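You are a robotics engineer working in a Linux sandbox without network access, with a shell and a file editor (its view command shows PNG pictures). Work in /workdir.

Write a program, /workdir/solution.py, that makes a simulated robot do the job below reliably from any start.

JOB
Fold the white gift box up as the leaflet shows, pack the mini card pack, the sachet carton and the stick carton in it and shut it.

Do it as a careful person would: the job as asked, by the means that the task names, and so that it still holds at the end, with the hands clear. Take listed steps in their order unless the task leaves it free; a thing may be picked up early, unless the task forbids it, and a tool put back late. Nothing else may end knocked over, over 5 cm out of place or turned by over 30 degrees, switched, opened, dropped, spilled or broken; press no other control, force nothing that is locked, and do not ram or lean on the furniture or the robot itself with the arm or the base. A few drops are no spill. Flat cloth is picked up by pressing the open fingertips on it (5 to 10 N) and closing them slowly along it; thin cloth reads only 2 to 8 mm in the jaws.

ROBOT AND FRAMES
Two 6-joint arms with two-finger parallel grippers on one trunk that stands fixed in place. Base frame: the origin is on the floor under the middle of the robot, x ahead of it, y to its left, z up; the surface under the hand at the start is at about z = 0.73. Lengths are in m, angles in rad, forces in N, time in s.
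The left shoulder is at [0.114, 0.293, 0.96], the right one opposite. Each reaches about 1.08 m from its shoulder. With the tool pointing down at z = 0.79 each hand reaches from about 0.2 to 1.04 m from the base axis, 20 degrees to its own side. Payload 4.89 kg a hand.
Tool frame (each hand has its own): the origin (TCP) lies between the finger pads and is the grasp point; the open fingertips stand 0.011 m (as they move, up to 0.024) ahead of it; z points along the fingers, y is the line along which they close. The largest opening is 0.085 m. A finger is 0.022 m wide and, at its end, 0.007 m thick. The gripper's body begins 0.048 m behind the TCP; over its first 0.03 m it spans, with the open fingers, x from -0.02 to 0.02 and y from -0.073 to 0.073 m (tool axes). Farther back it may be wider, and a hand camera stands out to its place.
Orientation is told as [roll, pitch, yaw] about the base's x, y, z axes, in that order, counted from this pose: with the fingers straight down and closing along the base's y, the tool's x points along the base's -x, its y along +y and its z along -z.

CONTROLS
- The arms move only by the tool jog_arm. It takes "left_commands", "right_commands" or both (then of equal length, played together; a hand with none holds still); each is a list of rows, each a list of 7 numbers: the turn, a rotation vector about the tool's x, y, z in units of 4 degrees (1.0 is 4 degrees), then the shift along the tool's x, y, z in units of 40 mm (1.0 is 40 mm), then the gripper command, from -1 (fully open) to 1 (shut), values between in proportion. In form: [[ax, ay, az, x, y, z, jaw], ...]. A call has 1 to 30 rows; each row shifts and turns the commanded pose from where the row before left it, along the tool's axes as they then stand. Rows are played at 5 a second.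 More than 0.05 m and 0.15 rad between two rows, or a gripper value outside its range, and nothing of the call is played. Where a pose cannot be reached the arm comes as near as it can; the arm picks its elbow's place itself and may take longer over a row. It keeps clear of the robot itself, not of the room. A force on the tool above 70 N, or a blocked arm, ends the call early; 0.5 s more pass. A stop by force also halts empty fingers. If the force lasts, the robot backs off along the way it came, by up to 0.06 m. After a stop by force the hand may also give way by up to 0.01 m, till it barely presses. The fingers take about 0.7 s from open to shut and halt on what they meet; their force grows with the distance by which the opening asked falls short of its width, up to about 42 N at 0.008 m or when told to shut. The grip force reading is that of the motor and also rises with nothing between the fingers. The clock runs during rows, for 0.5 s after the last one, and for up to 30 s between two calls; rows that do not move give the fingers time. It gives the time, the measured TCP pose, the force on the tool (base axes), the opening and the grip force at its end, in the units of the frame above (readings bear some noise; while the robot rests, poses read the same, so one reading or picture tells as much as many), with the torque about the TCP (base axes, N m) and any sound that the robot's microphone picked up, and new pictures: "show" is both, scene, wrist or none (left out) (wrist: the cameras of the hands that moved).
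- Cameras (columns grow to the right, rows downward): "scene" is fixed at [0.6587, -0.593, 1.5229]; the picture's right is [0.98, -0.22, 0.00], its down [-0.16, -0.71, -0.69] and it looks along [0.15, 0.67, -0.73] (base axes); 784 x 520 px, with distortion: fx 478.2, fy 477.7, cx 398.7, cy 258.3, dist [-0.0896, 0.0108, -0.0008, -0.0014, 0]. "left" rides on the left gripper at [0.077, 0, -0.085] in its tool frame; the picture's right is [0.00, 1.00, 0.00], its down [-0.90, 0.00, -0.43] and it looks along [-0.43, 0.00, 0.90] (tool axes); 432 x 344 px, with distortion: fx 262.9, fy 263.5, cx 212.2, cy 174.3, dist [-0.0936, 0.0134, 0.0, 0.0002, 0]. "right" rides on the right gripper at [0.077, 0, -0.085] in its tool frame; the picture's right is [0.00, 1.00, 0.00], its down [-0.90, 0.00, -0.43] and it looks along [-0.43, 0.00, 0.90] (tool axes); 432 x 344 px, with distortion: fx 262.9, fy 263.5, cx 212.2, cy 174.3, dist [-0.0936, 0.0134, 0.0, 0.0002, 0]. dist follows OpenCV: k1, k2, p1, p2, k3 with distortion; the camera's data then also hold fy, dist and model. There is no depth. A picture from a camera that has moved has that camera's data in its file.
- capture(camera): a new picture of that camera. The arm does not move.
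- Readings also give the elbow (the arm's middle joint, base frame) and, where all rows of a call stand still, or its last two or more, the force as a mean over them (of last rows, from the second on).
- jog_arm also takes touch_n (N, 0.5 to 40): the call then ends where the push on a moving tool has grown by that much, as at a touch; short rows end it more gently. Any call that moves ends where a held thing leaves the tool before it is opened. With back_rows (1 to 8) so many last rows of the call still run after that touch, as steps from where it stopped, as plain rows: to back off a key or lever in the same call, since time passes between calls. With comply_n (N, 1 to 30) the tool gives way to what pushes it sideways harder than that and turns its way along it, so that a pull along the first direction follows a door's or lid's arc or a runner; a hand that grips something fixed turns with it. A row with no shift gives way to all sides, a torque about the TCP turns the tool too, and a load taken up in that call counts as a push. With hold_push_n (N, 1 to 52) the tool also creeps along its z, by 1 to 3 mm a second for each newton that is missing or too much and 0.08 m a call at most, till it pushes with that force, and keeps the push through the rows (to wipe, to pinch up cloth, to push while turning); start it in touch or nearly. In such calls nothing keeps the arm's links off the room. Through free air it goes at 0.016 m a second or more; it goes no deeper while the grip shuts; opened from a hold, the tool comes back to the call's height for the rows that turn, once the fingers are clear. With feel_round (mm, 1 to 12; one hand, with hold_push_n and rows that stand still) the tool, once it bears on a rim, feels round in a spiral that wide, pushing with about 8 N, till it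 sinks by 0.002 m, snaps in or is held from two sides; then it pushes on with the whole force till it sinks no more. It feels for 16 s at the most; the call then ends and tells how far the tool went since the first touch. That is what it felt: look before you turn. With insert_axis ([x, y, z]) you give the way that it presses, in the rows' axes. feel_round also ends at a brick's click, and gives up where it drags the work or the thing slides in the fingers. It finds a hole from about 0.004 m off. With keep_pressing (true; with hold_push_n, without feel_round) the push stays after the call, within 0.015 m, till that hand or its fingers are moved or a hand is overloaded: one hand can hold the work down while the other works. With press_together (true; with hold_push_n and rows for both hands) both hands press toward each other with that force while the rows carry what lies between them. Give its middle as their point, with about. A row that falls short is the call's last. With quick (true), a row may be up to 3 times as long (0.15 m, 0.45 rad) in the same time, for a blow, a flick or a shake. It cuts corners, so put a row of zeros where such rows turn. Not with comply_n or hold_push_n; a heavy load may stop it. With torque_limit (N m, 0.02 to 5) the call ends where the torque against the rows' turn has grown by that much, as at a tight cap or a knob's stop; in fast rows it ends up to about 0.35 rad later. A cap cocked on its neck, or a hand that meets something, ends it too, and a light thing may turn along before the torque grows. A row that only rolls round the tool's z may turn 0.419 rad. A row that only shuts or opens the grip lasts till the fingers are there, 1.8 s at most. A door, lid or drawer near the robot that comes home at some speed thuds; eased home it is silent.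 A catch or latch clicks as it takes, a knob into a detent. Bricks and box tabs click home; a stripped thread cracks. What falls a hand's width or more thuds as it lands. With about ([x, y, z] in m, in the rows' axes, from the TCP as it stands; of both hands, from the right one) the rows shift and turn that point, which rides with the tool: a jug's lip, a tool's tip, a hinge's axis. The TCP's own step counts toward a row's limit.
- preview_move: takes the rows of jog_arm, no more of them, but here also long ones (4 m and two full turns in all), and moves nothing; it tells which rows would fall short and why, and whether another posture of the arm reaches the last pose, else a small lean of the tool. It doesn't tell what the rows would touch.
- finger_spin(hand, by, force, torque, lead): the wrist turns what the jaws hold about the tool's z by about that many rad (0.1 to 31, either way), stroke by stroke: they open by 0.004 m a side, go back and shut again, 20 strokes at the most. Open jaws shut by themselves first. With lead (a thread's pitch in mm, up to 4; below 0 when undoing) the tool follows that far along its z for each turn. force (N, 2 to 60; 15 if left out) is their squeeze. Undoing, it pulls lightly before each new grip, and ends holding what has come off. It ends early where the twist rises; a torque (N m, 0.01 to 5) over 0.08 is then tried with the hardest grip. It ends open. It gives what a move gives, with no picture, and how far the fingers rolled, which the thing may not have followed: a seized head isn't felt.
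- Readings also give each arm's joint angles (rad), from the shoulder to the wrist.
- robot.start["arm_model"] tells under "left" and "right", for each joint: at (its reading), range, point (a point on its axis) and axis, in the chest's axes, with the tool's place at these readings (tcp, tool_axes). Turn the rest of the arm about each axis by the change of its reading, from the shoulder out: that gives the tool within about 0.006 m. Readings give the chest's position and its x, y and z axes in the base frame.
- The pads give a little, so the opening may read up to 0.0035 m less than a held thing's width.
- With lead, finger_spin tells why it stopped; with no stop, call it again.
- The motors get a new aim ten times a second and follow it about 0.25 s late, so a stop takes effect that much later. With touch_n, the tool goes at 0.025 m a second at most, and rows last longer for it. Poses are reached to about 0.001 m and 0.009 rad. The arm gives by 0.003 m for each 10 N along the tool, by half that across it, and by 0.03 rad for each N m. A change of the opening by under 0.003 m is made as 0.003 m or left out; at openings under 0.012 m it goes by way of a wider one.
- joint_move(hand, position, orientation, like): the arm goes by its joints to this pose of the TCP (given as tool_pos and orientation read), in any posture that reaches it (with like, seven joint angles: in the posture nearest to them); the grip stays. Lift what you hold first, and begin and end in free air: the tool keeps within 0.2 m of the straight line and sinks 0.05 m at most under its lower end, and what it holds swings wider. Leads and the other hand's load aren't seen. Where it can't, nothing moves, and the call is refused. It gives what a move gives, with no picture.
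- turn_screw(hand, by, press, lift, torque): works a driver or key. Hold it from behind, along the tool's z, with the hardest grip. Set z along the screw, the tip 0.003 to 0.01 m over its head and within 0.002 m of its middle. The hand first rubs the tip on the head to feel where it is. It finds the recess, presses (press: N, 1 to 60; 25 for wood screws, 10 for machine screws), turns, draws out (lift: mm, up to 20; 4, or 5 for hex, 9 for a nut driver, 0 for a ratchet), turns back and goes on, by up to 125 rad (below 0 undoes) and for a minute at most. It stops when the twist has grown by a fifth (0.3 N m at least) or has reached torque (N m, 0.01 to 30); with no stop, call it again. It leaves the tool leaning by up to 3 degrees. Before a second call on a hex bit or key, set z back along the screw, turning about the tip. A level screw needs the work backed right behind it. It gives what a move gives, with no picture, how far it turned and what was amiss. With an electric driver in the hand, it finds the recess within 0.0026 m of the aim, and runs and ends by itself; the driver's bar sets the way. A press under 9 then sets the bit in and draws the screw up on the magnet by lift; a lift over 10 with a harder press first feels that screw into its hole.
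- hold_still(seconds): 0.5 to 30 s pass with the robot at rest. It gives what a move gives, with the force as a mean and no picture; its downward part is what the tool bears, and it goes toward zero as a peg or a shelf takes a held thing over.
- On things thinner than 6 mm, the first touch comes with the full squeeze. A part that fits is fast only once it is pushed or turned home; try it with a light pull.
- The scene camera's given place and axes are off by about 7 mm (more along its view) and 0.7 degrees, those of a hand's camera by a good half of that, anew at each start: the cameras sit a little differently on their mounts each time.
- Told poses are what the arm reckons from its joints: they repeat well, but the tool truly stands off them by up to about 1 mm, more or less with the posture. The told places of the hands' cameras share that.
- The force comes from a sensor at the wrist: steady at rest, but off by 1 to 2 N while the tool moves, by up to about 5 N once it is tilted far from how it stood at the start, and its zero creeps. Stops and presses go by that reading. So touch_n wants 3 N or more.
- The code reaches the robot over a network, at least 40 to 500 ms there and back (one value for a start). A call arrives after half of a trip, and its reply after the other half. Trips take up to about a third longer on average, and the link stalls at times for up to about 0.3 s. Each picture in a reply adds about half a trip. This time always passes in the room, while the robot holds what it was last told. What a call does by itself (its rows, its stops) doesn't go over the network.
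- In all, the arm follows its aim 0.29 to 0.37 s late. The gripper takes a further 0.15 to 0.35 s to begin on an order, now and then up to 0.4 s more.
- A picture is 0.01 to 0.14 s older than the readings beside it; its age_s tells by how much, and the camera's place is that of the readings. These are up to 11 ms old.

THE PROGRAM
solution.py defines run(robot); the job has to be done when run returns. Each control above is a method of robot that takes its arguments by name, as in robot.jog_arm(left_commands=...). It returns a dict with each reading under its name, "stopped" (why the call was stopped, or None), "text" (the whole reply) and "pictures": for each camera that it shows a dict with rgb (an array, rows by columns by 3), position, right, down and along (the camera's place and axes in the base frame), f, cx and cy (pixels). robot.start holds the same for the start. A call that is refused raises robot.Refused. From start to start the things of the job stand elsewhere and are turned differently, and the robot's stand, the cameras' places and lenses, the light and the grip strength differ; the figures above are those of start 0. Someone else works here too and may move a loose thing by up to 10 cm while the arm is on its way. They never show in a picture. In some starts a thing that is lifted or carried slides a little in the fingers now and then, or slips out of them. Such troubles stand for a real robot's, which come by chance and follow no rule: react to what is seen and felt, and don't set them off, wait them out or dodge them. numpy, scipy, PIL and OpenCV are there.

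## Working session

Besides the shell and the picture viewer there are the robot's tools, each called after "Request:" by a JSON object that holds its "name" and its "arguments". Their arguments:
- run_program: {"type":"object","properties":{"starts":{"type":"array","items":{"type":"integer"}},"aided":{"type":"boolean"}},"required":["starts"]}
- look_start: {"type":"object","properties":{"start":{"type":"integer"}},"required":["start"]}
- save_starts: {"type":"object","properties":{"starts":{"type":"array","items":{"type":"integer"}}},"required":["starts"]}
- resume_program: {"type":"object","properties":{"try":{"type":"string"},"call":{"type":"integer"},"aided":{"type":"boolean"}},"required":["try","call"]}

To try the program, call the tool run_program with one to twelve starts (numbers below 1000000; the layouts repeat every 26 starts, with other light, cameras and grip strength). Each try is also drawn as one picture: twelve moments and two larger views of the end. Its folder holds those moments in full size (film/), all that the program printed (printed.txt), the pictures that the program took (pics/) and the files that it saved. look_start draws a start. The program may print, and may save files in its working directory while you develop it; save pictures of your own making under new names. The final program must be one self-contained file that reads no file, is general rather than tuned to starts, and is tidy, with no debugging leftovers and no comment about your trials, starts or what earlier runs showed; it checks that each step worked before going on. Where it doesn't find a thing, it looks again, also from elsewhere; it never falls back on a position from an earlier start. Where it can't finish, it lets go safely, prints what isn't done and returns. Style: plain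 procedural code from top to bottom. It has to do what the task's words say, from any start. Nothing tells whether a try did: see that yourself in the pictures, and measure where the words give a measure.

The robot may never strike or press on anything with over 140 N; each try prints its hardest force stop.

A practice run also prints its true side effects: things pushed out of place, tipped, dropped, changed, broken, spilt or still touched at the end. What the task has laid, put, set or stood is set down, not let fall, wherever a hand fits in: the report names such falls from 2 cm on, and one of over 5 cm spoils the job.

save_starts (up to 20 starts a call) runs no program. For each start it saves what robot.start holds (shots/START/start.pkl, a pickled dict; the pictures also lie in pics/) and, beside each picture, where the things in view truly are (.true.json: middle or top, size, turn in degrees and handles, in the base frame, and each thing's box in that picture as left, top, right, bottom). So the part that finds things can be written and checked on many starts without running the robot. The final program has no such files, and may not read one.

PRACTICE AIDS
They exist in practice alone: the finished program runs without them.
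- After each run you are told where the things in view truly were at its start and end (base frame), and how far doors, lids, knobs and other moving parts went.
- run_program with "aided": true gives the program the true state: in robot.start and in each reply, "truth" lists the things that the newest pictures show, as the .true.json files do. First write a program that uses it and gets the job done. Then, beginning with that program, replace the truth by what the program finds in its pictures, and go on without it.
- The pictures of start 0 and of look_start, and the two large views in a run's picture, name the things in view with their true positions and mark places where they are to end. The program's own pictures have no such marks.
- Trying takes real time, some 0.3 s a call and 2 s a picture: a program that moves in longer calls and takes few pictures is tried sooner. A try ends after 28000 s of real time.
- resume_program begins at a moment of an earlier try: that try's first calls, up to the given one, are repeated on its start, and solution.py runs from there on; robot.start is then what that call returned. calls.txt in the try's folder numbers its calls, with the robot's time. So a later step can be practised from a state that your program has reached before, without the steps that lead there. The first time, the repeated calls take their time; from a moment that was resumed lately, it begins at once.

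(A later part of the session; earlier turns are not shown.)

```bash
cd /workdir; cat dev/p_pack.py dev/p_lid.py
```

```text
# ---------------------------------------------------------------- packing

def item_camera(hand, middle, yaw, period=180.0):
    """Of the headings along an item, the one nearest to the shoulder, in the box frame."""
    toward = heading(ARM_BASE[hand] - middle)
    return toward + wrap(yaw - toward, period) - state["box"]["yaw"]


def rough_place(hand, name):
    """Where an item's colour shows in a wide view, from the fixed camera or else from the hand."""
    for outlook in (None, (-150, -260), (0, 0), (-260, -60)):
        view = look(hand, *outlook, shoulder_side(hand), 300) if outlook else snap("scene")
        found = find_item(view, name, box_origin(), 700)
        if found and found[2] < 16:
            return found[0]
    raise Unfinished(f"the {name} was not found")


def spot_item(hand, name):
    """Middle and heading of an item, measured from close above it."""
    for _ in range(3):
        middle, camera, height = rough_place(hand, name), shoulder_side(hand), 170
        for _ in range(3):
            found = find_item(look(hand, *to_box(middle)[:2], camera, height), name, middle, 200)
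            if not found:
                break
            steady = np.linalg.norm(found[0] - middle) < 12 and height < 170
            middle, yaw, misfit = found
            if steady and misfit < 2.5:
                return middle, yaw
            camera, height = item_camera(hand, middle, yaw), 100
    raise Unfinished(f"the {name} could not be measured")


def draw_nearer(hand, name, middle, yaw):
    """Hook a fingertip behind an item that lies too far off to grasp, and draw it closer."""
    side = item_camera(hand, middle, yaw, 90.0)
    toward = heading(ARM_BASE[hand] - middle) - state["box"]["yaw"]
    half = (corners_of(name, yaw) @ box_axes() @ unit(side)).max()
    lean = np.clip((stretch(hand, middle) + half - 870) / 4.6, 0, 42)
    axes = attitude(side + 90 * np.sign(wrap(toward - side)), toward, lean)
    start = to_box(middle) - (half + bulge(axes, unit(side)) + 9) * unit(side) + (7 + bulge(axes, Z)) * Z
    pull = 9 + (stretch(hand, middle) - 890) / np.cos(np.radians(toward - side))
    go_over(hand, start + 25 * Z, axes, height=90)
    if move(hand, [at(start, axes)], step=5, touch_n=6):
        move(hand, [at(start + pull * unit(side), axes)], step=10)
        move(hand, [shifted(hand, 8 * (Z - unit(side)))])
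    note("drawn", hand, None)
    travel(hand, [rise(hand)])


def put_in(hand, name, middle, yaw):
    """Grasp an item across its width and set it down in its place in the box."""
    width = SIZES[name][1]
    camera = item_camera(hand, middle, yaw)
    toward = heading(ARM_BASE[hand] - middle) - state["box"]["yaw"]
    lean = max(0.0, (stretch(hand, middle) - 905) / 4.6)
    axes = attitude(camera, toward, lean)
    place, world_axes, _ = at(to_box(middle) + (7.5 + 0.5 * lean) * Z, axes, width)
    travel(hand, [(place + 30 * Z, world_axes, width + 20)])
    if not move(hand, [(place, world_axes, width + 20)], step=5, touch_n=6):
        raise Unfinished(f"the fingers met something beside the {name}")
    move(hand, [(place, world_axes, width - 5)], rest=4)
    note("grasp", hand, None)
    if abs(opening(hand) - width + 1.5) > 3:
        raise Unfinished(f"the {name} is not in the fingers")
    axes = attitude(0, 0, lean * np.cos(np.radians(toward - camera)))
    slot, slot_axes, _ = at((*SLOTS[name], 7.0 + 0.5 * lean), axes, width)
    over = [(place + 72 * Z, world_axes, width - 5), (slot + 72 * Z, slot_axes, width - 5)]
    if not move(hand, over, step=25, rest=1, carrying=True):
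        raise Unfinished(f"the {name} slipped out")
    settle(hand)
    move(hand, [(slot + 28 * Z, slot_axes, width - 5)], step=10, carrying=True)
    move(hand, [(slot - 2 * Z, slot_axes, width - 5)], step=3, carrying=True, touch_n=4)
    note("set", hand, None)
    move(hand, [shifted(hand, 0 * Z, width + 8)], rest=3)


def is_packed(name, found):
    """Lying flat in the box, clear of where the wings and the flap come down."""
    if not found or found[2] > 3.0:
        return False
    x, y, _ = to_box(found[0] + corners_of(name, found[1])).T
    return np.abs(x).max() < 92 and -62 < y.min() and y.max() < 76


def pack():
    tray = rough_place("right", "mini card pack")
    hand = min(ARM_BASE, key=lambda name: stretch(name, tray) + stretch(name, box_origin()))
    stow("left" if hand == "right" else "right")
    if hand == "left":
        views = [look(hand, 0, 20, camera, height) for camera, height in ((0, 230), (-70, 150))]
        state["box"] = fit(views, state["box"], mount_doubts(hand))
        note("survey", None, views)
    order = sorted(SIZES, key=lambda name: stretch(hand, rough_place(hand, name)))
    for _ in range(12):
        view = locate(y=20, hand=hand)
        waiting = [name for name in order if not is_packed(name, find_item(view, name, box_origin(), 130))]
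        if not waiting:
            break
        middle, yaw = spot_item(hand, waiting[0])
        try:
            (draw_nearer if stretch(hand, middle) > 922 else put_in)(hand, waiting[0], middle, yaw)
        except Unfinished as trouble:
            print("Trouble:", trouble)
            move(hand, [shifted(hand, 0 * Z, SIZES[waiting[0]][1] + 8)], rest=3)
        travel(hand, [rise(hand)])
    else:
        raise Unfinished("not packed: " + ", ".join(waiting))
    if hand == "left":
        stow(hand)
# ---------------------------------------------------------------- the lid

def fold_flap(attempt):
    """The flap is left springy: its rubbing on the front wall is what keeps the lid shut."""
    travel("right", [rise("right"), at((-15, 350, 130), attitude(0))])
    pin("left", 25, 178, leaning_left(36, -50))
    fold_from_table("flap", np.array([-10, FLAP_Y, HALF]), Y, FLAP, attitude(0, -90, 2), 136 + 5 * attempt)


def fold_far_wing(attempt):
    travel("right", [rise("right"), at((-160, 240, 130), attitude(90))])
    pin("left", 25, 178, leaning_left(36, -50))
    fold_from_table("far wing", np.array([-WING_X, 228, HALF]), -X, WING, attitude(90, 0, 2), 163 + 5 * attempt)


def fold_near_wing(attempt):
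    pin("right", -40, 205, attitude(90, 150, 8))
    fold_from_below(np.array([WING_X, 222, HALF]), WING, attitude(-62, -62, 46), 167 + 5 * attempt)


def raise_lid(attempt):
    """Tilt the back wall up from below, so that a finger can later get behind the lid."""
    place_box(EDGE_INSET, 112, state["table"][0] + 180)
    pin("right", -20, 20, attitude(175, 180, 6), 28)
    axes = attitude(-48, -48, 48)
    hinge = np.array([83, WALL_Y, HALF])
    points = []
    for angle in np.radians(np.arange(0, 65, 4)):
        radial, ahead = np.cos(angle) * Y + np.sin(angle) * Z, np.cos(angle) * Z - np.sin(angle) * Y
        points.append(hinge + 112 * radial - (HALF + 13 * np.cos(angle) + 7 * np.sin(angle) + bulge(axes, ahead)) * ahead)
    lift_from_below(points, axes)


def fold_lid_panels():
    place_box(EDGE_INSET, 112, state["table"][0] + 180)
    carry_out(fold_flap, {"flap": (62, 94)}, y=170)
    carry_out(fold_far_wing, {"far wing": (88, 104)}, y=130)
    carry_out(fold_near_wing, {"near wing": (88, 104)}, y=130)
    carry_out(raise_lid, {"back wall": (12, 36), "lid": (-6, 22)}, y=60)
    place_box(122, 112, state["table"][0] + 180)


def lid_frame(angle):
    """Directions along the lid and out of its top, with the lid tipped over from upright."""
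    cos, sin = np.cos(np.radians(angle)), np.sin(np.radians(angle))
    return cos * Z - sin * Y, cos * Y + sin * Z


def fork(angle, radius=60.0, pitch=None):
    """Open right hand with one finger on the lid and, unless a pitch is given, the other behind the back wall."""
    radial, normal = lid_frame(angle)
    front = np.array([45, WALL_Y, WALL + HALF]) + radius * radial + HALF * normal
    if pitch is None:
        pitch = np.degrees(np.arccos((WALL_Y + HALF - front[1]) / FORK))
    rear = turn(X, -pitch) @ Y
    return at(front + rear * FORK / 2 + normal * max(0.0, 6.5 * rear @ normal), attitude(0, 90, pitch), FORK)


def on_flap(angle, slope, reach, axes):
    """Left fingertip on the flap, which hangs `slope` degrees inward of plumb, `reach` from its crease."""
    hang, outside = turn(X, slope) @ -Z, turn(X, slope) @ -Y
    crease = np.array([45, WALL_Y, WALL + HALF]) + (FLAP_Y - LID_Y) * lid_frame(angle)[0]
    corner = -11 * axes[:, 0] + 6.5 * np.sign(axes[1, 1]) * axes[:, 1]
    return at(crease + reach * hang + HALF * outside - corner, axes)


def tip_lid_over():
    axes = attitude(0, 90, 25)
    rising = flap_path(np.array([45, WALL_Y, HALF]), Y, FLAP_Y + HALF - WALL_Y, axes, np.arange(18.0, 90.0, 4.0), 22.0)
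    rear = turn(X, -25) @ Y * FORK / 2
    rising = [at(fingertips(waypoint) + rear, axes, FORK) for waypoint in rising]
    go_over("right", fingertips(rising[0]) + 28 * Y, axes, FORK, height=230)
    pin("left", 70, -74, attitude(-40, -40, 45), 18, WALL + 2 * HALF)
    move("right", rising, rest=1)
    note("lift", "right")
    move("right", [fork(angle, 128, 25) for angle in np.arange(0, 51, 5)], rest=1)
    note("over", "right")
    move("right", [fork(50, 60, 37)], step=10)
    move("right", [fork(50)], step=3, rest=1)
    note("fork", "right")


def tuck_flap():
    """While the right hand brings the lid down, the left one keeps the flap inside the front wall."""
    axes = attitude(-40, -40, 45)
    move("left", [shifted("left", 12 * Z), shifted("left", (10, -45, 20)), on_flap(62, -68, 36, axes)], step=20, rest=1)
    settle("left")
    move("right", [fork(angle) for angle in (54, 58, 63)], rest=1)
    note("fork", "right")
    move("left", [on_flap(62, slope, 36, axes) for slope in np.arange(-55, -7, 6)], rest=1)
    note("flap", "left")
    for angle, slope, reach in ((66, -5, 35), (69, -3, 33), (72, -2, 28), (75, -4, 21), (78, -12, 15)):
        move("right", [fork(angle + 2)], rest=1)
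        move("left", [on_flap(angle, slope, reach, axes)], rest=1)
        note("tuck", "left")
    move("left", [shifted("left", (0, -25, 3)), shifted("left", (40, -45, 40))], step=10, rest=1)
    note("off", "left")
    move("right", [fork(angle) for angle in (86, 91, 95)], step=2, rest=1)
    note("down", "right")
    wait(5)
    move("right", [shifted("right", (0, 8, 15))], step=4, rest=1)
    travel("right", [rise("right", 220)])
    note("free", "right")


def close_lid(attempt):
    tip_lid_over()
    tuck_flap()


def shut_box():
    carry_out(close_lid, {"back wall": (82, 98), "lid": (84, 98)})
```

```bash
cd /workdir; cat dev/harness.py dev/mock.py dev/mk dev/mk2 dev/last
```

```text
# ---- DEV
import pickle,traceback,time,builtins
np.set_printoptions(precision=1,suppress=True,linewidth=200)
LOG=open('log.txt','w'); FITS=[]
def log(*a): builtins.print(*a,file=LOG,flush=True)
def print(*a): log('PRINT',*a)
NAMES={'side':'side','ear':'ear'}
def mine(k): return k.replace('right','near').replace('left','far').replace('lid wing','wing').replace('lid flap','flap')
def short(k): return ''.join(w[0] for w in k.split()) if k not in('flap','far wing') else {'flap':'fl','far wing':'fwg'}[k]
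REF={'':(0,0),'near side':(130.6,0),'far side':(-130.6,0),'lid':(0,216.3),'back wall':(0,110.8),'front wall':(0,-110.7),'flap':(0,317.3),'inner wall':(0,-174.9)}
def things(r):
    t=r.get('truth') or []
    if isinstance(t,dict): t=t['things']
    return {mine(x['name'].replace('white gift box','').strip()):x for x in t}
def angles(r): return ' '.join(short(k)+':%.0f'%v['now'] for k,v in things(r).items() if 'now' in v and abs(v['now'])>0.9)
def truth_pose(T):
    A=[];B=[]
    if '' not in T: return None
    for k,v in REF.items():
        if k in T and abs(T[k].get('now',0))<1 and T[k]['centre'][2]<0.7325: A.append(v);B.append(T[k]['centre'][:2])
    if len(A)<2: return np.r_[np.array(T['']['centre'][:2])*1000,730],T['']['yaw']
    A=np.array(A,float);B=np.array(B)*1000
    yaw=np.degrees(np.angle(np.sum(((B-B.mean(0))@[1,1j])*np.conj((A-A.mean(0))@[1,1j]))))
    return np.r_[B.mean(0)-turn(Z,yaw)[:2,:2]@A.mean(0),730],yaw
def peek():
    h=state['robot']; return h.jog_arm(left_commands=[[0]*6+[float(np.clip(1-state['left_gap']/42.5,-1,1))]],right_commands=[[0]*6+[float(np.clip(1-state['right_gap']/42.5,-1,1))]],show='both')
def snap(camera):
    r=state['robot'].capture(camera=camera); v=as_view(camera,r['pictures'][camera]); v['T']=things(r); return v
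def slim(v): return {**{k:x for k,x in v.items() if k!='card'},'rgb':v['rgb'].astype(np.uint8)}
def versus(T,m,panels=()):
    p=truth_pose(T); o=''
    if p: o='err %s %.1f'%((((m['x'],m['y'],730)-p[0])@turn(Z,m['yaw']))[:2],wrap(m['yaw']-p[1]))
    for k in PANELS:
        t=T.get(k,{}).get('now')
        if k in panels or (t is not None and abs(t-m[k])>5): o+=' %s:%.0f/%s'%(short(k),m[k],'?' if t is None else '%.0f'%t)
    return o
def keep(*a): FITS.append(a); pickle.dump(a,open('fit%03d.pkl'%len(FITS),'wb')); return len(FITS)
def note(tag,hand,cam='scene'):
    r=state['reply']
    if hand is None:
        b=state['box']
        if tag=='fit':
            v,panels,m=cam; n=keep(tag,slim(v),panels,dict(b),m)
            log(f" fit{n} t{r['time']:.0f} moved",to_box((m['x'],m['y'],730))[:2],'%.1f'%wrap(m['yaw']-b['yaw']),'sh%.2f'%share_seen(v,m),versus(v.get('T',{}),m,panels))
        elif tag=='survey':
            n=keep(tag,[slim(v) for v in cam],dict(b)); log(f' survey{n}',box_origin()[:2],'%.0f'%b['yaw'],np.round([share_seen(v,b) for v in cam],2).tolist(),versus(cam[0].get('T',{}),b))
        elif tag=='item':
            name,f,v=cam; t=v.get('T',{}).get(name)
            if not any(x[0]=='item' and np.array_equal(x[1]['place'],v['place']) and v['camera']!='scene' for x in FITS[-1:]): keep(tag,slim(v),name,dict(b))
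            log(f' item{len(FITS)}',name[:4],v['camera'][0],to_box(f[0])[:2].round(),'r%.1f'%f[2],*(['err',(f[0]-1000*np.array(t['centre']))[:2],'%.0f'%wrap(f[1]-t['yaw'],180),'z%.0f'%(t['centre'][2]*1000)] if t else []))
        elif tag=='amiss':
            if cam: log(' AMISS',cam)
        else: log(' '+tag,np.round(cam,2).tolist())
        return
    e=(measured(hand)[0]-state[hand][0])@box_axes(); a=''
    if cam and VERB: a=angles(state['robot'].capture(camera=hand))
    if VERB or tag in QUIET: log(f"{tag} {hand[0]} t{r['time']:.0f}",tip(hand).round(),'e',e,'F',force(hand).round(),'w%.1f'%opening(hand),a)
QUIET={'grasp','set','seat','pinch'}
_move=move
def move(hand,waypoints,*a,**k):
    ok=_move(hand,waypoints,*a,**k); r=state['reply']
    snd=[l[:80] for l in r['text'].split('\n') if 'sound' in l or 'heard' in l]
    if snd: log('   ',*snd)
    if not ok: log('   stop',hand[0],tip(hand).round(),'F',force(hand).round(),r['stopped'][:70])
    return ok
_travel=travel
def travel(hand,waypoints,*a,**k):
    try: _travel(hand,waypoints,*a,**k)
    except Unfinished:
        log('   MISS',[f.name for f in traceback.extract_stack()[-4:-1]],fingertips(waypoints[-1]).round(),'got',tip(hand).round(),'%.0f'%np.degrees(Rotation.from_matrix(state[hand][1].T@waypoints[-1][1]).magnitude()),'q',np.degrees(state['reply'][hand+'_joint angles']).round()); raise
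def run(robot):
    robot_start=robot.start; t0=time.time()
    state.update(pickle.loads(SAVED) if SAVED else {}); state['robot']=robot; state['reply']=robot.start
    if not SAVED:
        for h in('left','right'): settle(h); state[h+'_gap']=85.
    try:
        for s in STAGES:
            log('==',s,'t%.0f'%state['reply']['time'],time.strftime('%H:%M:%S'),'cpu%.0f'%time.process_time()); globals()[s]()
            wait(0.5); r=state['reply']
            pickle.dump((r['time'],{k:v for k,v in state.items() if k not in('robot','reply')}),open(s+'.pkl','wb'))
        log('DONE t%.0f'%r['time'],time.strftime('%H:%M:%S'))
    except Exception as e:
        log('FAIL',repr(e)[:200],[f'{f.name}:{f.lineno}' for f in traceback.extract_tb(e.__traceback__)][1:])
        for h in('left','right'): log(h,tip(h),'e',(measured(h)[0]-state[h][0])@box_axes(),'F',force(h),'q',np.degrees(state['reply'][h+'_joint angles']).round())
        log(state['reply']['text'][:200].split('\n')[0]); log(angles(peek()))
"dev/mock.py stages  : kinematic dry run; prints per stage worst stretch L (max 817), |q6|, clearance"
import sys,os,pickle; sys.path.insert(0,'/workdir/dev'); os.chdir('/workdir')
from kin import *
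import kin
import json,glob
def layout(k):
    T={}
    for f in glob.glob(f'shots/{k}/pics/*.true.json'):
        for t in json.load(open(f))['things']: T[t['name']]=t
    return T
TURNED=(1,2,3,4,9,20,22)
class F:
    def __matmul__(s,o): return 10.
    def __getitem__(s,i): return 20.
    __array_ufunc__=None
class Robot:
    def __init__(s,k):
        d=pickle.load(open(f'shots/{k}/start.pkl','rb')); s.q={h:np.delete(d[h+'_joint angles'],2) for h in('left','right')}
        s.P={h:fk(h,s.q[h]) for h in s.q}; s.w={h:0.085 for h in s.q}; s.t=0; s.reset(); s.start=s.rep()
    def reset(s): s.m={'Ll':0,'Lr':0,'q6':0,'lim':9,'c':(9,''),'own':(9,''),'z':(9,''),'dq':0}
    def rep(s):
        r={'stopped':None,'text':'','time':s.t}
        for h,(p,R) in s.P.items():
            r.update({h+'_tool_pos':p,h+'_orientation':Rot.from_matrix(R@np.diag([-1.,1,-1])).as_euler('xyz'),h+'_force':np.zeros(3),h+'_grip_width':s.w[h],h+'_joint angles':np.insert(s.q[h],2,0)})
        return r
    def jog_arm(s,left_commands=None,right_commands=None,**k):
        C={h:c for h,c in(('left',left_commands),('right',right_commands)) if c}; n=max(map(len,C.values())); assert n<=30; m=s.m
        for i in range(n):
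            for h,c in C.items():
                r=np.array(c[i]); p,R=s.P[h]; assert np.linalg.norm(r[3:6])*.04<=.05 and np.linalg.norm(r[:3])*np.radians(4)<=.15,r
                s.P[h]=p+R@r[3:6]*.04,R@Rot.from_rotvec(r[:3]*4,degrees=True).as_matrix(); s.w[h]=(1-r[6])*.0425
                q,L=ik(h,*s.P[h],s.q[h]); m['dq']=max(m['dq'],abs(q-s.q[h]).max()); s.q[h]=q; m['L'+h[0]]=max(m['L'+h[0]],L); m['q6']=max(m['q6'],abs(q[5]))
                v=np.r_[(q-LO)[:5],(HI-q)[:5],q[4],np.pi-q[4]]; m['j']=(h[0]+str(v.argmin())) if v.min()<m['lim'] else m.get('j'); m['lim']=min(m['lim'],v.min()); m['own']=min(m['own'],own(h,q,s.w[h]))
                for nm,(a,b,rr) in caps(h,q,s.w[h]).items():
                    if nm in('fing','upper'): continue
                    for e in(a,b):
                        m['z']=min(m['z'],(np.hypot(max(s.edge-e[:2]@s.inw,0),max(e[2]-.73,0))-rr,h[0]+nm+'T'),(np.hypot(max(e[0]-.19,0),max(e[2]-.80,0))-rr,h[0]+nm+'P'))
            m['c']=min(m['c'],clear(s.q['left'],s.q['right'],s.w['left'],s.w['right']))
        s.t+=n*.2+.8; return s.rep()
    def hold_still(s,seconds): return s.rep()
def dry(stages,cases):
    res={}
    for case in cases:
        k,_,e=case.partition('e'); k=int(k); tab=(-45. if k in TURNED else 0.,float(e or 568)); T=layout(k); g={}
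        for part in('move','see','fold','pack','lid'): exec(open(f'dev/p_{part}.py').read(),g)
        st=g['state']; rb=Robot(k); rb.inw=g['unit'](tab[0])[:2]; rb.edge=tab[1]/1000; b=T['white gift box']; turn=g['turn']; Z=g['Z']
        st.update(robot=rb,reply=rb.start,table=tab,box={**dict.fromkeys(g['PANELS'],0.),'x':b['centre'][0]*1000,'y':b['centre'][1]*1000,'yaw':b['yaw']})
        for h in('left','right'): g['settle'](h); st[h+'_gap']=85.
        I={n:[np.r_[np.array(T[n]['centre'][:2])*1000,730],T[n]['yaw']] for n in g['SIZES']}
        c=0.54*I['sachet carton'][0]+0.46*I['stick carton'][0]
        tray=c+np.array([(x,y,0) for x in range(-74,75,12) for y in range(-122,123,4)])@turn(Z,I['mini card pack'][1]).T
        st['tray']=tray
        def locate(*a,y=60.,hand='right'):
            g['look'](hand,-45,y,0,250,15)
        def spot_item(hand,name):
            m,yaw=I[name]; g['look'](hand,*g['to_box'](m)[:2],g['shoulder_side'](hand),170); g['look'](hand,*g['to_box'](m)[:2],g['item_camera'](hand,m,yaw),100); return m,yaw
        def wrapf(n):
            f=g[n]
            def w(*a,**k):
                name=n if n not in('carry_out',) else a[0].__name__
                rb.reset(); f(*a,**k); m=rb.m; fm=lambda v,lim:f"{v[0]*1000:.0f}{v[1]}" if v[0]<lim else ''
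                if n=='put_in': I[a[1]]=None
                if n=='draw_nearer': I[a[1]][0]=a[2]+(g['ARM_BASE'][a[0]]-a[2])*(1,1,0)*(1-890/g['stretch'](a[0],a[2]))
                L=max(m['Ll'],m['Lr'])*1000
                w_=' '.join(x for x in[f"L{m['Ll']*1000:.0f}/{m['Lr']*1000:.0f}" if L>800 else '',f"q6={np.degrees(m['q6']):.0f}" if m['q6']>2.97 else '',f"lim{np.degrees(m['lim']):.0f}{m['j']}" if m['lim']<.12 else '',f"dq{np.degrees(m['dq']):.0f}" if m['dq']>.4 else '',fm(m['c'],.035),fm(m['own'],.03),fm(m['z'],.012)] if x)
                res.setdefault(name,[])
                if w_: res[name].append(f'{case}: {w_}')
            g[n]=w
        g.update(locate=locate,note=lambda*a:a[0]=='station' and res.setdefault('s',[]).append(f'{case}:{a[2][0]}/{a[2][1]:.0f}'),force=lambda h:F(),print=lambda*a:None,snap=lambda c:None,spot_item=spot_item,rough_place=lambda h,n:I[n][0],
                 fit=lambda v,m,d:m,find_item=lambda*a:None,is_packed=lambda n,f:I[n] is None,opening=lambda h:rb.w[h]*1000+(3.5 if 18<rb.w[h]*1000<50 else 0))
        def carry_out(step,limits,y=0.):
            step(0); st['box'].update({n:sum(l)/2 for n,l in limits.items()}); g['clear_hands'](); locate(y=y)
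        g['carry_out']=carry_out
        for n in('carry_out','drag_to_edge','place_box','put_in','draw_nearer','stow'): wrapf(n)
        for s in stages: g[s]()
        res.setdefault('time',[]).append('%.0f'%rb.t)
    for s,v in res.items(): print(s,' | '.join(v))
if __name__=='__main__': dry(sys.argv[2].split(',') if len(sys.argv)>2 else ['fold_sides','fold_ears','fold_front','fold_lid_panels','pack','shut_box'],sys.argv[1].split(','))
#!/usr/bin/env python
"dev/mk stage1,stage2 [run_no after_stage] [v=N]"
import sys,glob,pickle,os
os.chdir('/workdir')
a=[x for x in sys.argv[1:] if '=' not in x]; o=dict(x.split('=') for x in sys.argv[1:] if '=' in x)
parts=[p for p in('move','see','fold','pack','lid') if os.path.exists(f'dev/p_{p}.py') and p not in o.get('skip','')]
s='\n'.join(open(f'dev/p_{p}.py').read() for p in parts); saved=None
if len(a)>1:
    d=glob.glob(f'runs/{int(a[1]):03d}_*')[0]; t,st=pickle.load(open(f'{d}/{a[2]}.pkl','rb')); saved=pickle.dumps(st)
    c=[l.split() for l in open(d+'/calls.txt')]; n=min(c,key=lambda l:(round(abs(float(l[1])-t),1),l[3]=='capture'))
    print('resume',os.path.basename(d),n)
s+=f"\nVERB={o.get('v',1)}\nSAVED={saved!r}\nSTAGES={a[0].split(',')!r}\n"+open('dev/harness.py').read()
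if os.path.exists('dev/extra.py'): s+=open('dev/extra.py').read()
open('solution.py','w').write(s); compile(s,'s','exec')
cd /workdir; python dev/mock.py $1 $3 > /tmp/a & python dev/mock.py $2 $3 > /tmp/b; wait; cat /tmp/a /tmp/b | grep :
cd /workdir; for d in $(ls -d runs/* | tail -${1:-1}); do echo "#### $d"; cat $d/log.txt | sed 's/  */ /g; s/\[ /[/g; s/ \]/]/g; s/\. / /g; s/\.\]/]/g' | grep -E "${2:-.}" | cut -c1-${3:-170}; done
```

```bash
cd /workdir; python - <<'E'
s=open('dev/mock.py').read()
s=s.replace("        g['carry_out']=carry_out\n","        g['carry_out']=carry_out\n        def seat(f=g['seat_tabs']):\n            try: f()\n            except g['Unfinished'] as e:\n                if 'firm' not in str(e): raise\n        g['seat_tabs']=seat\n")
open('dev/mock.py','w').write(s)
E
dev/mk2 0,18,1 20,22,4; dev/mk survey,fold_sides,fold_ears,fold_front,fold_lid_panels,pack,shut_box v=1
```

```text
s 0:100/120 | 0:100/120 | 0:100/120 | 0:60.0/120 | 0:60.0/8 | 0:60.0/8 | 0:122/8 | 18:100/120 | 18:100/120 | 18:100/120 | 18:60.0/120 | 18:60.0/8 | 18:60.0/8 | 18:122/8 | 1:100/-6 | 1:100/-30 | 1:100/-30 | 1:60.0/-78 | 1:114.26979419950032/-62 | 1:60.0/-110 | 1:60.0/-190 | 1:60.0/-190 | 1:122/-134
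fold_three_ears 0: 25cam-w3 | 18: 25cam-w3 | 1: 30cam-w3
s 20:100/2 | 20:100/2 | 20:60.0/10 | 20:167.56067415336634/-6 | 20:60.0/10 | 20:60.0/-126 | 20:60.0/-126 | 20:122/-126 | 22:100/-150 | 22:100/-150 | 22:100/-150 | 22:60.0/-150 | 22:60.0/-262 | 22:60.0/-262 | 22:122/-262 | 4:100/-150 | 4:100/-150 | 4:60.0/-150 | 4:60.0/-262 | 4:60.0/-262 | 4:122/-262
fold_near_side 20: -2lw2P
fold_three_ears 20: 33cam-w3 | 22: 27cam-w3 | 4: 27cam-w3
lock_front 20: 5lw2P
fold_near_wing 20: 20link-upper
draw_nearer 22: L0/809 | 4: L0/807
```

Request:
{"name": "run_program", "arguments": {"starts": [0,20,22,7], "aided": true}}

```text
start 0: the program ran to its end; ended at 707 s after 249 calls; force stops 0; side effects: none; picture: runs/041_start0/film.png
truly, at the start (base frame, m): white gift box middle [0.771, 0.045, 0.731], turned -163.0 degrees; mini card pack middle [0.84, 0.388, 0.742], turned -49.0 degrees; white gift box inside top [0.771, 0.043, 0.733], turned -163.0 degrees; sachet carton middle [0.9, 0.441, 0.742], turned -50.0 degrees; stick carton middle [0.79, 0.344, 0.742], turned -48.0 degrees; white gift box right side middle [0.646, 0.007, 0.731], turned to 0.0 degrees (shut 90.0, open 0.0); white gift box right back ear middle [0.677, -0.096, 0.731], turned to 0.0 degrees (shut 90.0, open 0.0); white gift box right front ear middle [0.615, 0.11, 0.731], turned to -0.0 degrees (shut 90.0, open 0.0); white gift box right lid wing middle [0.719, -0.2, 0.731], turned to 0.0 degrees (shut 90.0, open 0.0); white gift box back wall middle [0.803, -0.062, 0.731], turned to -0.0 degrees (shut 90.0, open 0.0); white gift box front wall middle [0.739, 0.151, 0.731], turned to -0.0 degrees (shut 90.0, open 0.0); white gift box wall top middle [0.73, 0.182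, 0.731], turned to -0.0 degrees (shut 90.0, open 0.0); white gift box inner wall middle [0.72, 0.212, 0.731], turned to -0.0 degrees (shut 90.0, open 0.0); white gift box lid middle [0.833, -0.163, 0.731], turned to 0.0 degrees (shut 90.0, open 0.0)
truly, at the end (base frame, m): white gift box middle [0.63, -0.004, 0.731], turned -178.0 degrees; mini card pack middle [0.84, 0.388, 0.742], turned -49.0 degrees; white gift box inside top [0.63, -0.006, 0.733], turned -178.0 degrees; sachet carton middle [0.9, 0.441, 0.742], turned -50.0 degrees; stick carton middle [0.79, 0.344, 0.742], turned -48.0 degrees; white gift box left back ear middle [0.706, -0.08, 0.761], turned to 88.6 degrees (shut 90.0, open 0.0); white gift box left side middle [0.732, 0.0, 0.761], turned to 89.7 degrees (shut 90.0, open 0.0); white gift box wall top middle [0.627, 0.074, 0.79], turned to 89.9 degrees (shut 90.0, open 0.0); white gift box right back ear middle [0.561, -0.085, 0.761], turned to 91.3 degrees (shut 90.0, open 0.0); white gift box back wall middle [0.635, -0.115, 0.731], turned to 0.0 degrees (shut 90.0, open 0.0); white gift box right front ear middle [0.555, 0.071, 0.761], turned to 89.6 degrees (shut 90.0, open 0.0); white gift box inner wall middle [0.627, 0.07, 0.761], turned to 89.4 degrees (shut 90.0, open 0.0); white gift box front wall middle [0.627, 0.077, 0.761], turned to 89.5 degrees (shut 90.0, open 0.0); white gift box right side middle [0.528, -0.009, 0.761], turned to 89.3 degrees (shut 90.0, open 0.0); white gift box left lid wing middle [0.734, -0.22, 0.754], turned to 95.6 degrees (shut 90.0, open 0.0); white gift box lid middle [0.639, -0.221, 0.732], turned to -0.0 degrees (shut 90.0, open 0.0)
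truly, parts that move: white gift box right side turns from 90 (shut) to 0 (open) degrees: 0 at the start, 0 to 148.5 on the way, 89.3 at the end; white gift box right back ear turns from 90 (shut) to 0 (open) degrees: 0 at the start, -34.3 to 157.5 on the way, 91.3 at the end; white gift box right front ear turns from 90 (shut) to 0 (open) degrees: -0 at the start, -34.4 to 154.7 on the way, 89.6 at the end; white gift box right lid wing turns from 90 (shut) to 0 (open) degrees: 0 at the start, 0 to 159.8 on the way, 94.5 at the end; white gift box back wall turns from 90 (shut) to 0 (open) degrees: -0 at the start, -0.1 to 0.4 on the way, 0 at the end; white gift box front wall turns from 90 (shut) to 0 (open) degrees: -0 at the start, -0 to 90.4 on the way, 89.5 at the end; white gift box wall top turns from 90 (shut) to 0 (open) degrees: -0 at the start, -0 to 97.6 on the way, 89.9 at the end; white gift box inner wall turns from 90 (shut) to 0 (open) degrees: -0 at the start, -0 to 108.9 on the way, 89.4 at the end

start 20: the program ran to its end; ended at 729 s after 265 calls; force stops 0; side effects: none; picture: runs/041_start20/film.png
truly, at the start (base frame, m): white gift box middle [0.515, -0.587, 0.731], turned 153.0 degrees; mini card pack middle [0.755, -0.301, 0.742], turned 55.0 degrees; white gift box inside top [0.514, -0.588, 0.733], turned 153.0 degrees; sachet carton middle [0.689, -0.255, 0.742], turned 54.0 degrees; stick carton middle [0.81, -0.339, 0.742], turned 56.0 degrees; white gift box back wall middle [0.464, -0.685, 0.731], turned to -0.0 degrees (shut 90.0, open 0.0); white gift box left side middle [0.631, -0.647, 0.731], turned to 0.0 degrees (shut 90.0, open 0.0); white gift box left back ear middle [0.581, -0.742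, 0.731], turned to 0.0 degrees (shut 90.0, open 0.0); white gift box right side middle [0.399, -0.527, 0.731], turned to 0.0 degrees (shut 90.0, open 0.0); white gift box front wall middle [0.566, -0.488, 0.731], turned to -0.0 degrees (shut 90.0, open 0.0); white gift box right back ear middle [0.35, -0.622, 0.731], turned to 0.0 degrees (shut 90.0, open 0.0); white gift box lid middle [0.415, -0.779, 0.731], turned to 0.0 degrees (shut 90.0, open 0.0); white gift box wall top middle [0.581, -0.46, 0.731], turned to -0.0 degrees (shut 90.0, open 0.0); white gift box left front ear middle [0.68, -0.551, 0.731], turned to -0.0 degrees (shut 90.0, open 0.0); white gift box right front ear middle [0.449, -0.431, 0.731], turned to -0.0 degrees (shut 90.0, open 0.0); white gift box left lid wing middle [0.52, -0.837, 0.731], turned to 0.0 degrees (shut 90.0, open 0.0)
truly, at the end (base frame, m): white gift box middle [0.53, -0.36, 0.731], turned 137.0 degrees; mini card pack middle [0.755, -0.301, 0.742], turned 55.0 degrees; white gift box inside top [0.529, -0.361, 0.733], turned 137.0 degrees; sachet carton middle [0.689, -0.255, 0.742], turned 54.0 degrees; stick carton middle [0.81, -0.339, 0.742], turned 56.0 degrees; white gift box left back ear middle [0.529, -0.467, 0.761], turned to 88.7 degrees (shut 90.0, open 0.0); white gift box left side middle [0.604, -0.43, 0.761], turned to 89.4 degrees (shut 90.0, open 0.0); white gift box wall top middle [0.584, -0.303, 0.79], turned to 88.3 degrees (shut 90.0, open 0.0); white gift box right back ear middle [0.424, -0.366, 0.761], turned to 91.5 degrees (shut 90.0, open 0.0); white gift box back wall middle [0.454, -0.44, 0.731], turned to 0.0 degrees (shut 90.0, open 0.0); white gift box inner wall middle [0.581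, -0.306, 0.761], turned to 91.0 degrees (shut 90.0, open 0.0); white gift box front wall middle [0.586, -0.3, 0.761], turned to 89.5 degrees (shut 90.0, open 0.0); white gift box right side middle [0.456, -0.29, 0.761], turned to 89.2 degrees (shut 90.0, open 0.0); white gift box left lid wing middle [0.448, -0.585, 0.754], turned to 95.7 degrees (shut 90.0, open 0.0); white gift box lid middle [0.382, -0.517, 0.731], turned to -0.0 degrees (shut 90.0, open 0.0); white gift box right lid wing middle [0.311, -0.455, 0.754], turned to 95.8 degrees (shut 90.0, open 0.0)
truly, parts that move: white gift box back wall turns from 90 (shut) to 0 (open) degrees: -0 at the start, -0.3 to 0.2 on the way, 0 at the end; white gift box left side turns from 90 (shut) to 0 (open) degrees: 0 at the start, 0 to 148.9 on the way, 89.4 at the end; white gift box left back ear turns from 90 (shut) to 0 (open) degrees: 0 at the start, -35.9 to 153.3 on the way, 88.7 at the end; white gift box right side turns from 90 (shut) to 0 (open) degrees: 0 at the start, 0 to 147.4 on the way, 89.2 at the end; white gift box front wall turns from 90 (shut) to 0 (open) degrees: -0 at the start, -0 to 90.4 on the way, 89.5 at the end; white gift box right back ear turns from 90 (shut) to 0 (open) degrees: 0 at the start, -29.6 to 157.7 on the way, 91.5 at the end; white gift box lid turns from 90 (shut) to 0 (open) degrees: 0 at the start, -0.2 to 0.2 on the way, -0 at the end; white gift box wall top turns from 90 (shut) to 0 (open) degrees: -0 at the start, -0 to 96.8 on the way, 88.3 at the end

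start 22: the program ran to its end; ended at 718 s after 245 calls; force stops 0; side effects: none; picture: runs/041_start22/film.png
truly, at the start (base frame, m): white gift box middle [0.756, -0.331, 0.731], turned 134.0 degrees; mini card pack middle [0.932, -0.037, 0.742], turned -39.0 degrees; white gift box inside top [0.755, -0.332, 0.733], turned 134.0 degrees; sachet carton middle [0.983, 0.025, 0.742], turned -40.0 degrees; stick carton middle [0.89, -0.088, 0.742], turned -38.0 degrees; white gift box right back ear middle [0.588, -0.312, 0.731], turned to 0.0 degrees (shut 90.0, open 0.0); white gift box right lid wing middle [0.515, -0.398, 0.731], turned to 0.0 degrees (shut 90.0, open 0.0); white gift box back wall middle [0.677, -0.408, 0.731], turned to -0.0 degrees (shut 90.0, open 0.0); white gift box lid middle [0.601, -0.481, 0.731], turned to 0.0 degrees (shut 90.0, open 0.0); white gift box right side middle [0.666, -0.237, 0.731], turned to 0.0 degrees (shut 90.0, open 0.0); white gift box lid flap middle [0.528, -0.551, 0.731], turned to 0.0 degrees (shut 90.0, open 0.0); white gift box left back ear middle [0.77, -0.5, 0.731], turned to 0.0 degrees (shut 90.0, open 0.0); white gift box left lid wing middle [0.681, -0.569, 0.731], turned to 0.0 degrees (shut 90.0, open 0.0); white gift box right front ear middle [0.743, -0.162, 0.731], turned to -0.0 degrees (shut 90.0, open 0.0); white gift box front wall middle [0.836, -0.254, 0.731], turned to -0.0 degrees (shut 90.0, open 0.0); white gift box left side middle [0.847, -0.425, 0.731], turned to 0.0 degrees (shut 90.0, open 0.0)
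truly, at the end (base frame, m): white gift box middle [0.632, -0.258, 0.731], turned 137.0 degrees; mini card pack middle [0.932, -0.037, 0.742], turned -39.0 degrees; white gift box inside top [0.631, -0.259, 0.733], turned 137.0 degrees; sachet carton middle [0.983, 0.025, 0.742], turned -40.0 degrees; stick carton middle [0.89, -0.088, 0.742], turned -38.0 degrees; white gift box left back ear middle [0.632, -0.364, 0.761], turned to 90.1 degrees (shut 90.0, open 0.0); white gift box left side middle [0.707, -0.327, 0.761], turned to 89.8 degrees (shut 90.0, open 0.0); white gift box wall top middle [0.686, -0.2, 0.789], turned to 90.8 degrees (shut 90.0, open 0.0); white gift box right back ear middle [0.527, -0.265, 0.761], turned to 92.7 degrees (shut 90.0, open 0.0); white gift box back wall middle [0.557, -0.339, 0.731], turned to 0.0 degrees (shut 90.0, open 0.0); white gift box inner wall middle [0.683, -0.203, 0.761], turned to 88.5 degrees (shut 90.0, open 0.0); white gift box front wall middle [0.688, -0.198, 0.761], turned to 89.5 degrees (shut 90.0, open 0.0); white gift box right side middle [0.558, -0.189, 0.761], turned to 89.5 degrees (shut 90.0, open 0.0); white gift box left lid wing middle [0.553, -0.484, 0.754], turned to 95.0 degrees (shut 90.0, open 0.0); white gift box lid middle [0.486, -0.417, 0.731], turned to -0.0 degrees (shut 90.0, open 0.0); white gift box right lid wing middle [0.414, -0.355, 0.754], turned to 95.4 degrees (shut 90.0, open 0.0)
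truly, parts that move: white gift box right back ear turns from 90 (shut) to 0 (open) degrees: 0 at the start, -45.2 to 159 on the way, 92.7 at the end; white gift box right lid wing turns from 90 (shut) to 0 (open) degrees: 0 at the start, 0 to 161 on the way, 95.4 at the end; white gift box back wall turns from 90 (shut) to 0 (open) degrees: -0 at the start, -0.1 to 0.2 on the way, 0 at the end; white gift box lid turns from 90 (shut) to 0 (open) degrees: 0 at the start, -0.3 to 0.2 on the way, -0 at the end; white gift box right side turns from 90 (shut) to 0 (open) degrees: 0 at the start, 0 to 151.3 on the way, 89.5 at the end; white gift box lid flap turns from 90 (shut) to 0 (open) degrees: 0 at the start, 0 to 131.9 on the way, 77.3 at the end; white gift box left back ear turns from 90 (shut) to 0 (open) degrees: 0 at the start, -46 to 154.5 on the way, 90.1 at the end; white gift box left lid wing turns from 90 (shut) to 0 (open) degrees: 0 at the start, 0 to 160.5 on the way, 95 at the end

start 7: the program ran to its end; ended at 534 s after 168 calls; force stops 0; side effects: none; picture: runs/041_start7/film.png
truly, at the start (base frame, m): white gift box middle [0.803, 0.065, 0.731], turned 163.0 degrees; mini card pack middle [0.844, 0.438, 0.742], turned -95.0 degrees; white gift box inside top [0.803, 0.063, 0.733], turned 163.0 degrees; sachet carton middle [0.924, 0.431, 0.742], turned -96.0 degrees; stick carton middle [0.777, 0.443, 0.742], turned -94.0 degrees; white gift box right lid wing middle [0.625, -0.111, 0.731], turned to 0.0 degrees (shut 90.0, open 0.0); white gift box right back ear middle [0.647, 0.0, 0.731], turned to 0.0 degrees (shut 90.0, open 0.0); white gift box lid middle [0.741, -0.142, 0.731], turned to 0.0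 degrees (shut 90.0, open 0.0); white gift box lid flap middle [0.711, -0.239, 0.731], turned to 0.0 degrees (shut 90.0, open 0.0); white gift box back wall middle [0.771, -0.041, 0.731], turned to -0.0 degrees (shut 90.0, open 0.0); white gift box right side middle [0.678, 0.103, 0.731], turned to 0.0 degrees (shut 90.0, open 0.0); white gift box left lid wing middle [0.854, -0.18, 0.731], turned to 0.0 degrees (shut 90.0, open 0.0); white gift box right front ear middle [0.709, 0.206, 0.731], turned to -0.0 degrees (shut 90.0, open 0.0); white gift box left back ear middle [0.897, -0.076, 0.731], turned to 0.0 degrees (shut 90.0, open 0.0)
truly, at the end (base frame, m): white gift box middle [0.706, -0.134, 0.732], turned 170.0 degrees; mini card pack middle [0.844, 0.438, 0.742], turned -95.0 degrees; white gift box inside top [0.705, -0.136, 0.733], turned 170.0 degrees; sachet carton middle [0.924, 0.431, 0.742], turned -96.0 degrees; stick carton middle [0.777, 0.443, 0.742], turned -94.0 degrees; white gift box right front ear middle [0.608, -0.011, 0.758], turned to -22.7 degrees (shut 90.0, open 0.0); white gift box left side middle [0.807, -0.151, 0.761], turned to 86.7 degrees (shut 90.0, open 0.0); white gift box left front ear middle [0.792, -0.069, 0.762], turned to 89.0 degrees (shut 90.0, open 0.0); white gift box left back ear middle [0.765, -0.224, 0.762], turned to 88.8 degrees (shut 90.0, open 0.0); white gift box right back ear middle [0.617, -0.194, 0.765], turned to 97.7 degrees (shut 90.0, open 0.0); white gift box right side middle [0.601, -0.116, 0.76], turned to 81.4 degrees (shut 90.0, open 0.0); white gift box front wall middle [0.724, -0.025, 0.732], turned to 0.1 degrees (shut 90.0, open 0.0); white gift box back wall middle [0.687, -0.243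, 0.732], turned to -0.0 degrees (shut 90.0, open 0.0); white gift box wall top middle [0.73, 0.007, 0.732], turned to 0.2 degrees (shut 90.0, open 0.0); white gift box inner wall middle [0.735, 0.038, 0.732], turned to -0.0 degrees (shut 90.0, open 0.0); white gift box lid middle [0.67, -0.347, 0.731], turned to 0.0 degrees (shut 90.0, open 0.0)
truly, parts that move: white gift box right lid wing turns from 90 (shut) to 0 (open) degrees: 0 at the start, 0 to 0.1 on the way, 0.1 at the end; white gift box right back ear turns from 90 (shut) to 0 (open) degrees: 0 at the start, -46.3 to 163.7 on the way, 97.7 at the end; white gift box lid turns from 90 (shut) to 0 (open) degrees: 0 at the start, -0.2 to 0 on the way, 0 at the end; white gift box lid flap turns from 90 (shut) to 0 (open) degrees: 0 at the start, 0 to 0 on the way, 0 at the end; white gift box back wall turns from 90 (shut) to 0 (open) degrees: -0 at the start, -0.2 to 0.2 on the way, -0 at the end; white gift box right side turns from 90 (shut) to 0 (open) degrees: 0 at the start, 0 to 151.5 on the way, 81.4 at the end; white gift box left lid wing turns from 90 (shut) to 0 (open) degrees: 0 at the start, 0 to 0.2 on the way, 0.1 at the end; white gift box right front ear turns from 90 (shut) to 0 (open) degrees: -0 at the start, -46.3 to 0.2 on the way, -22.7 at the end
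```

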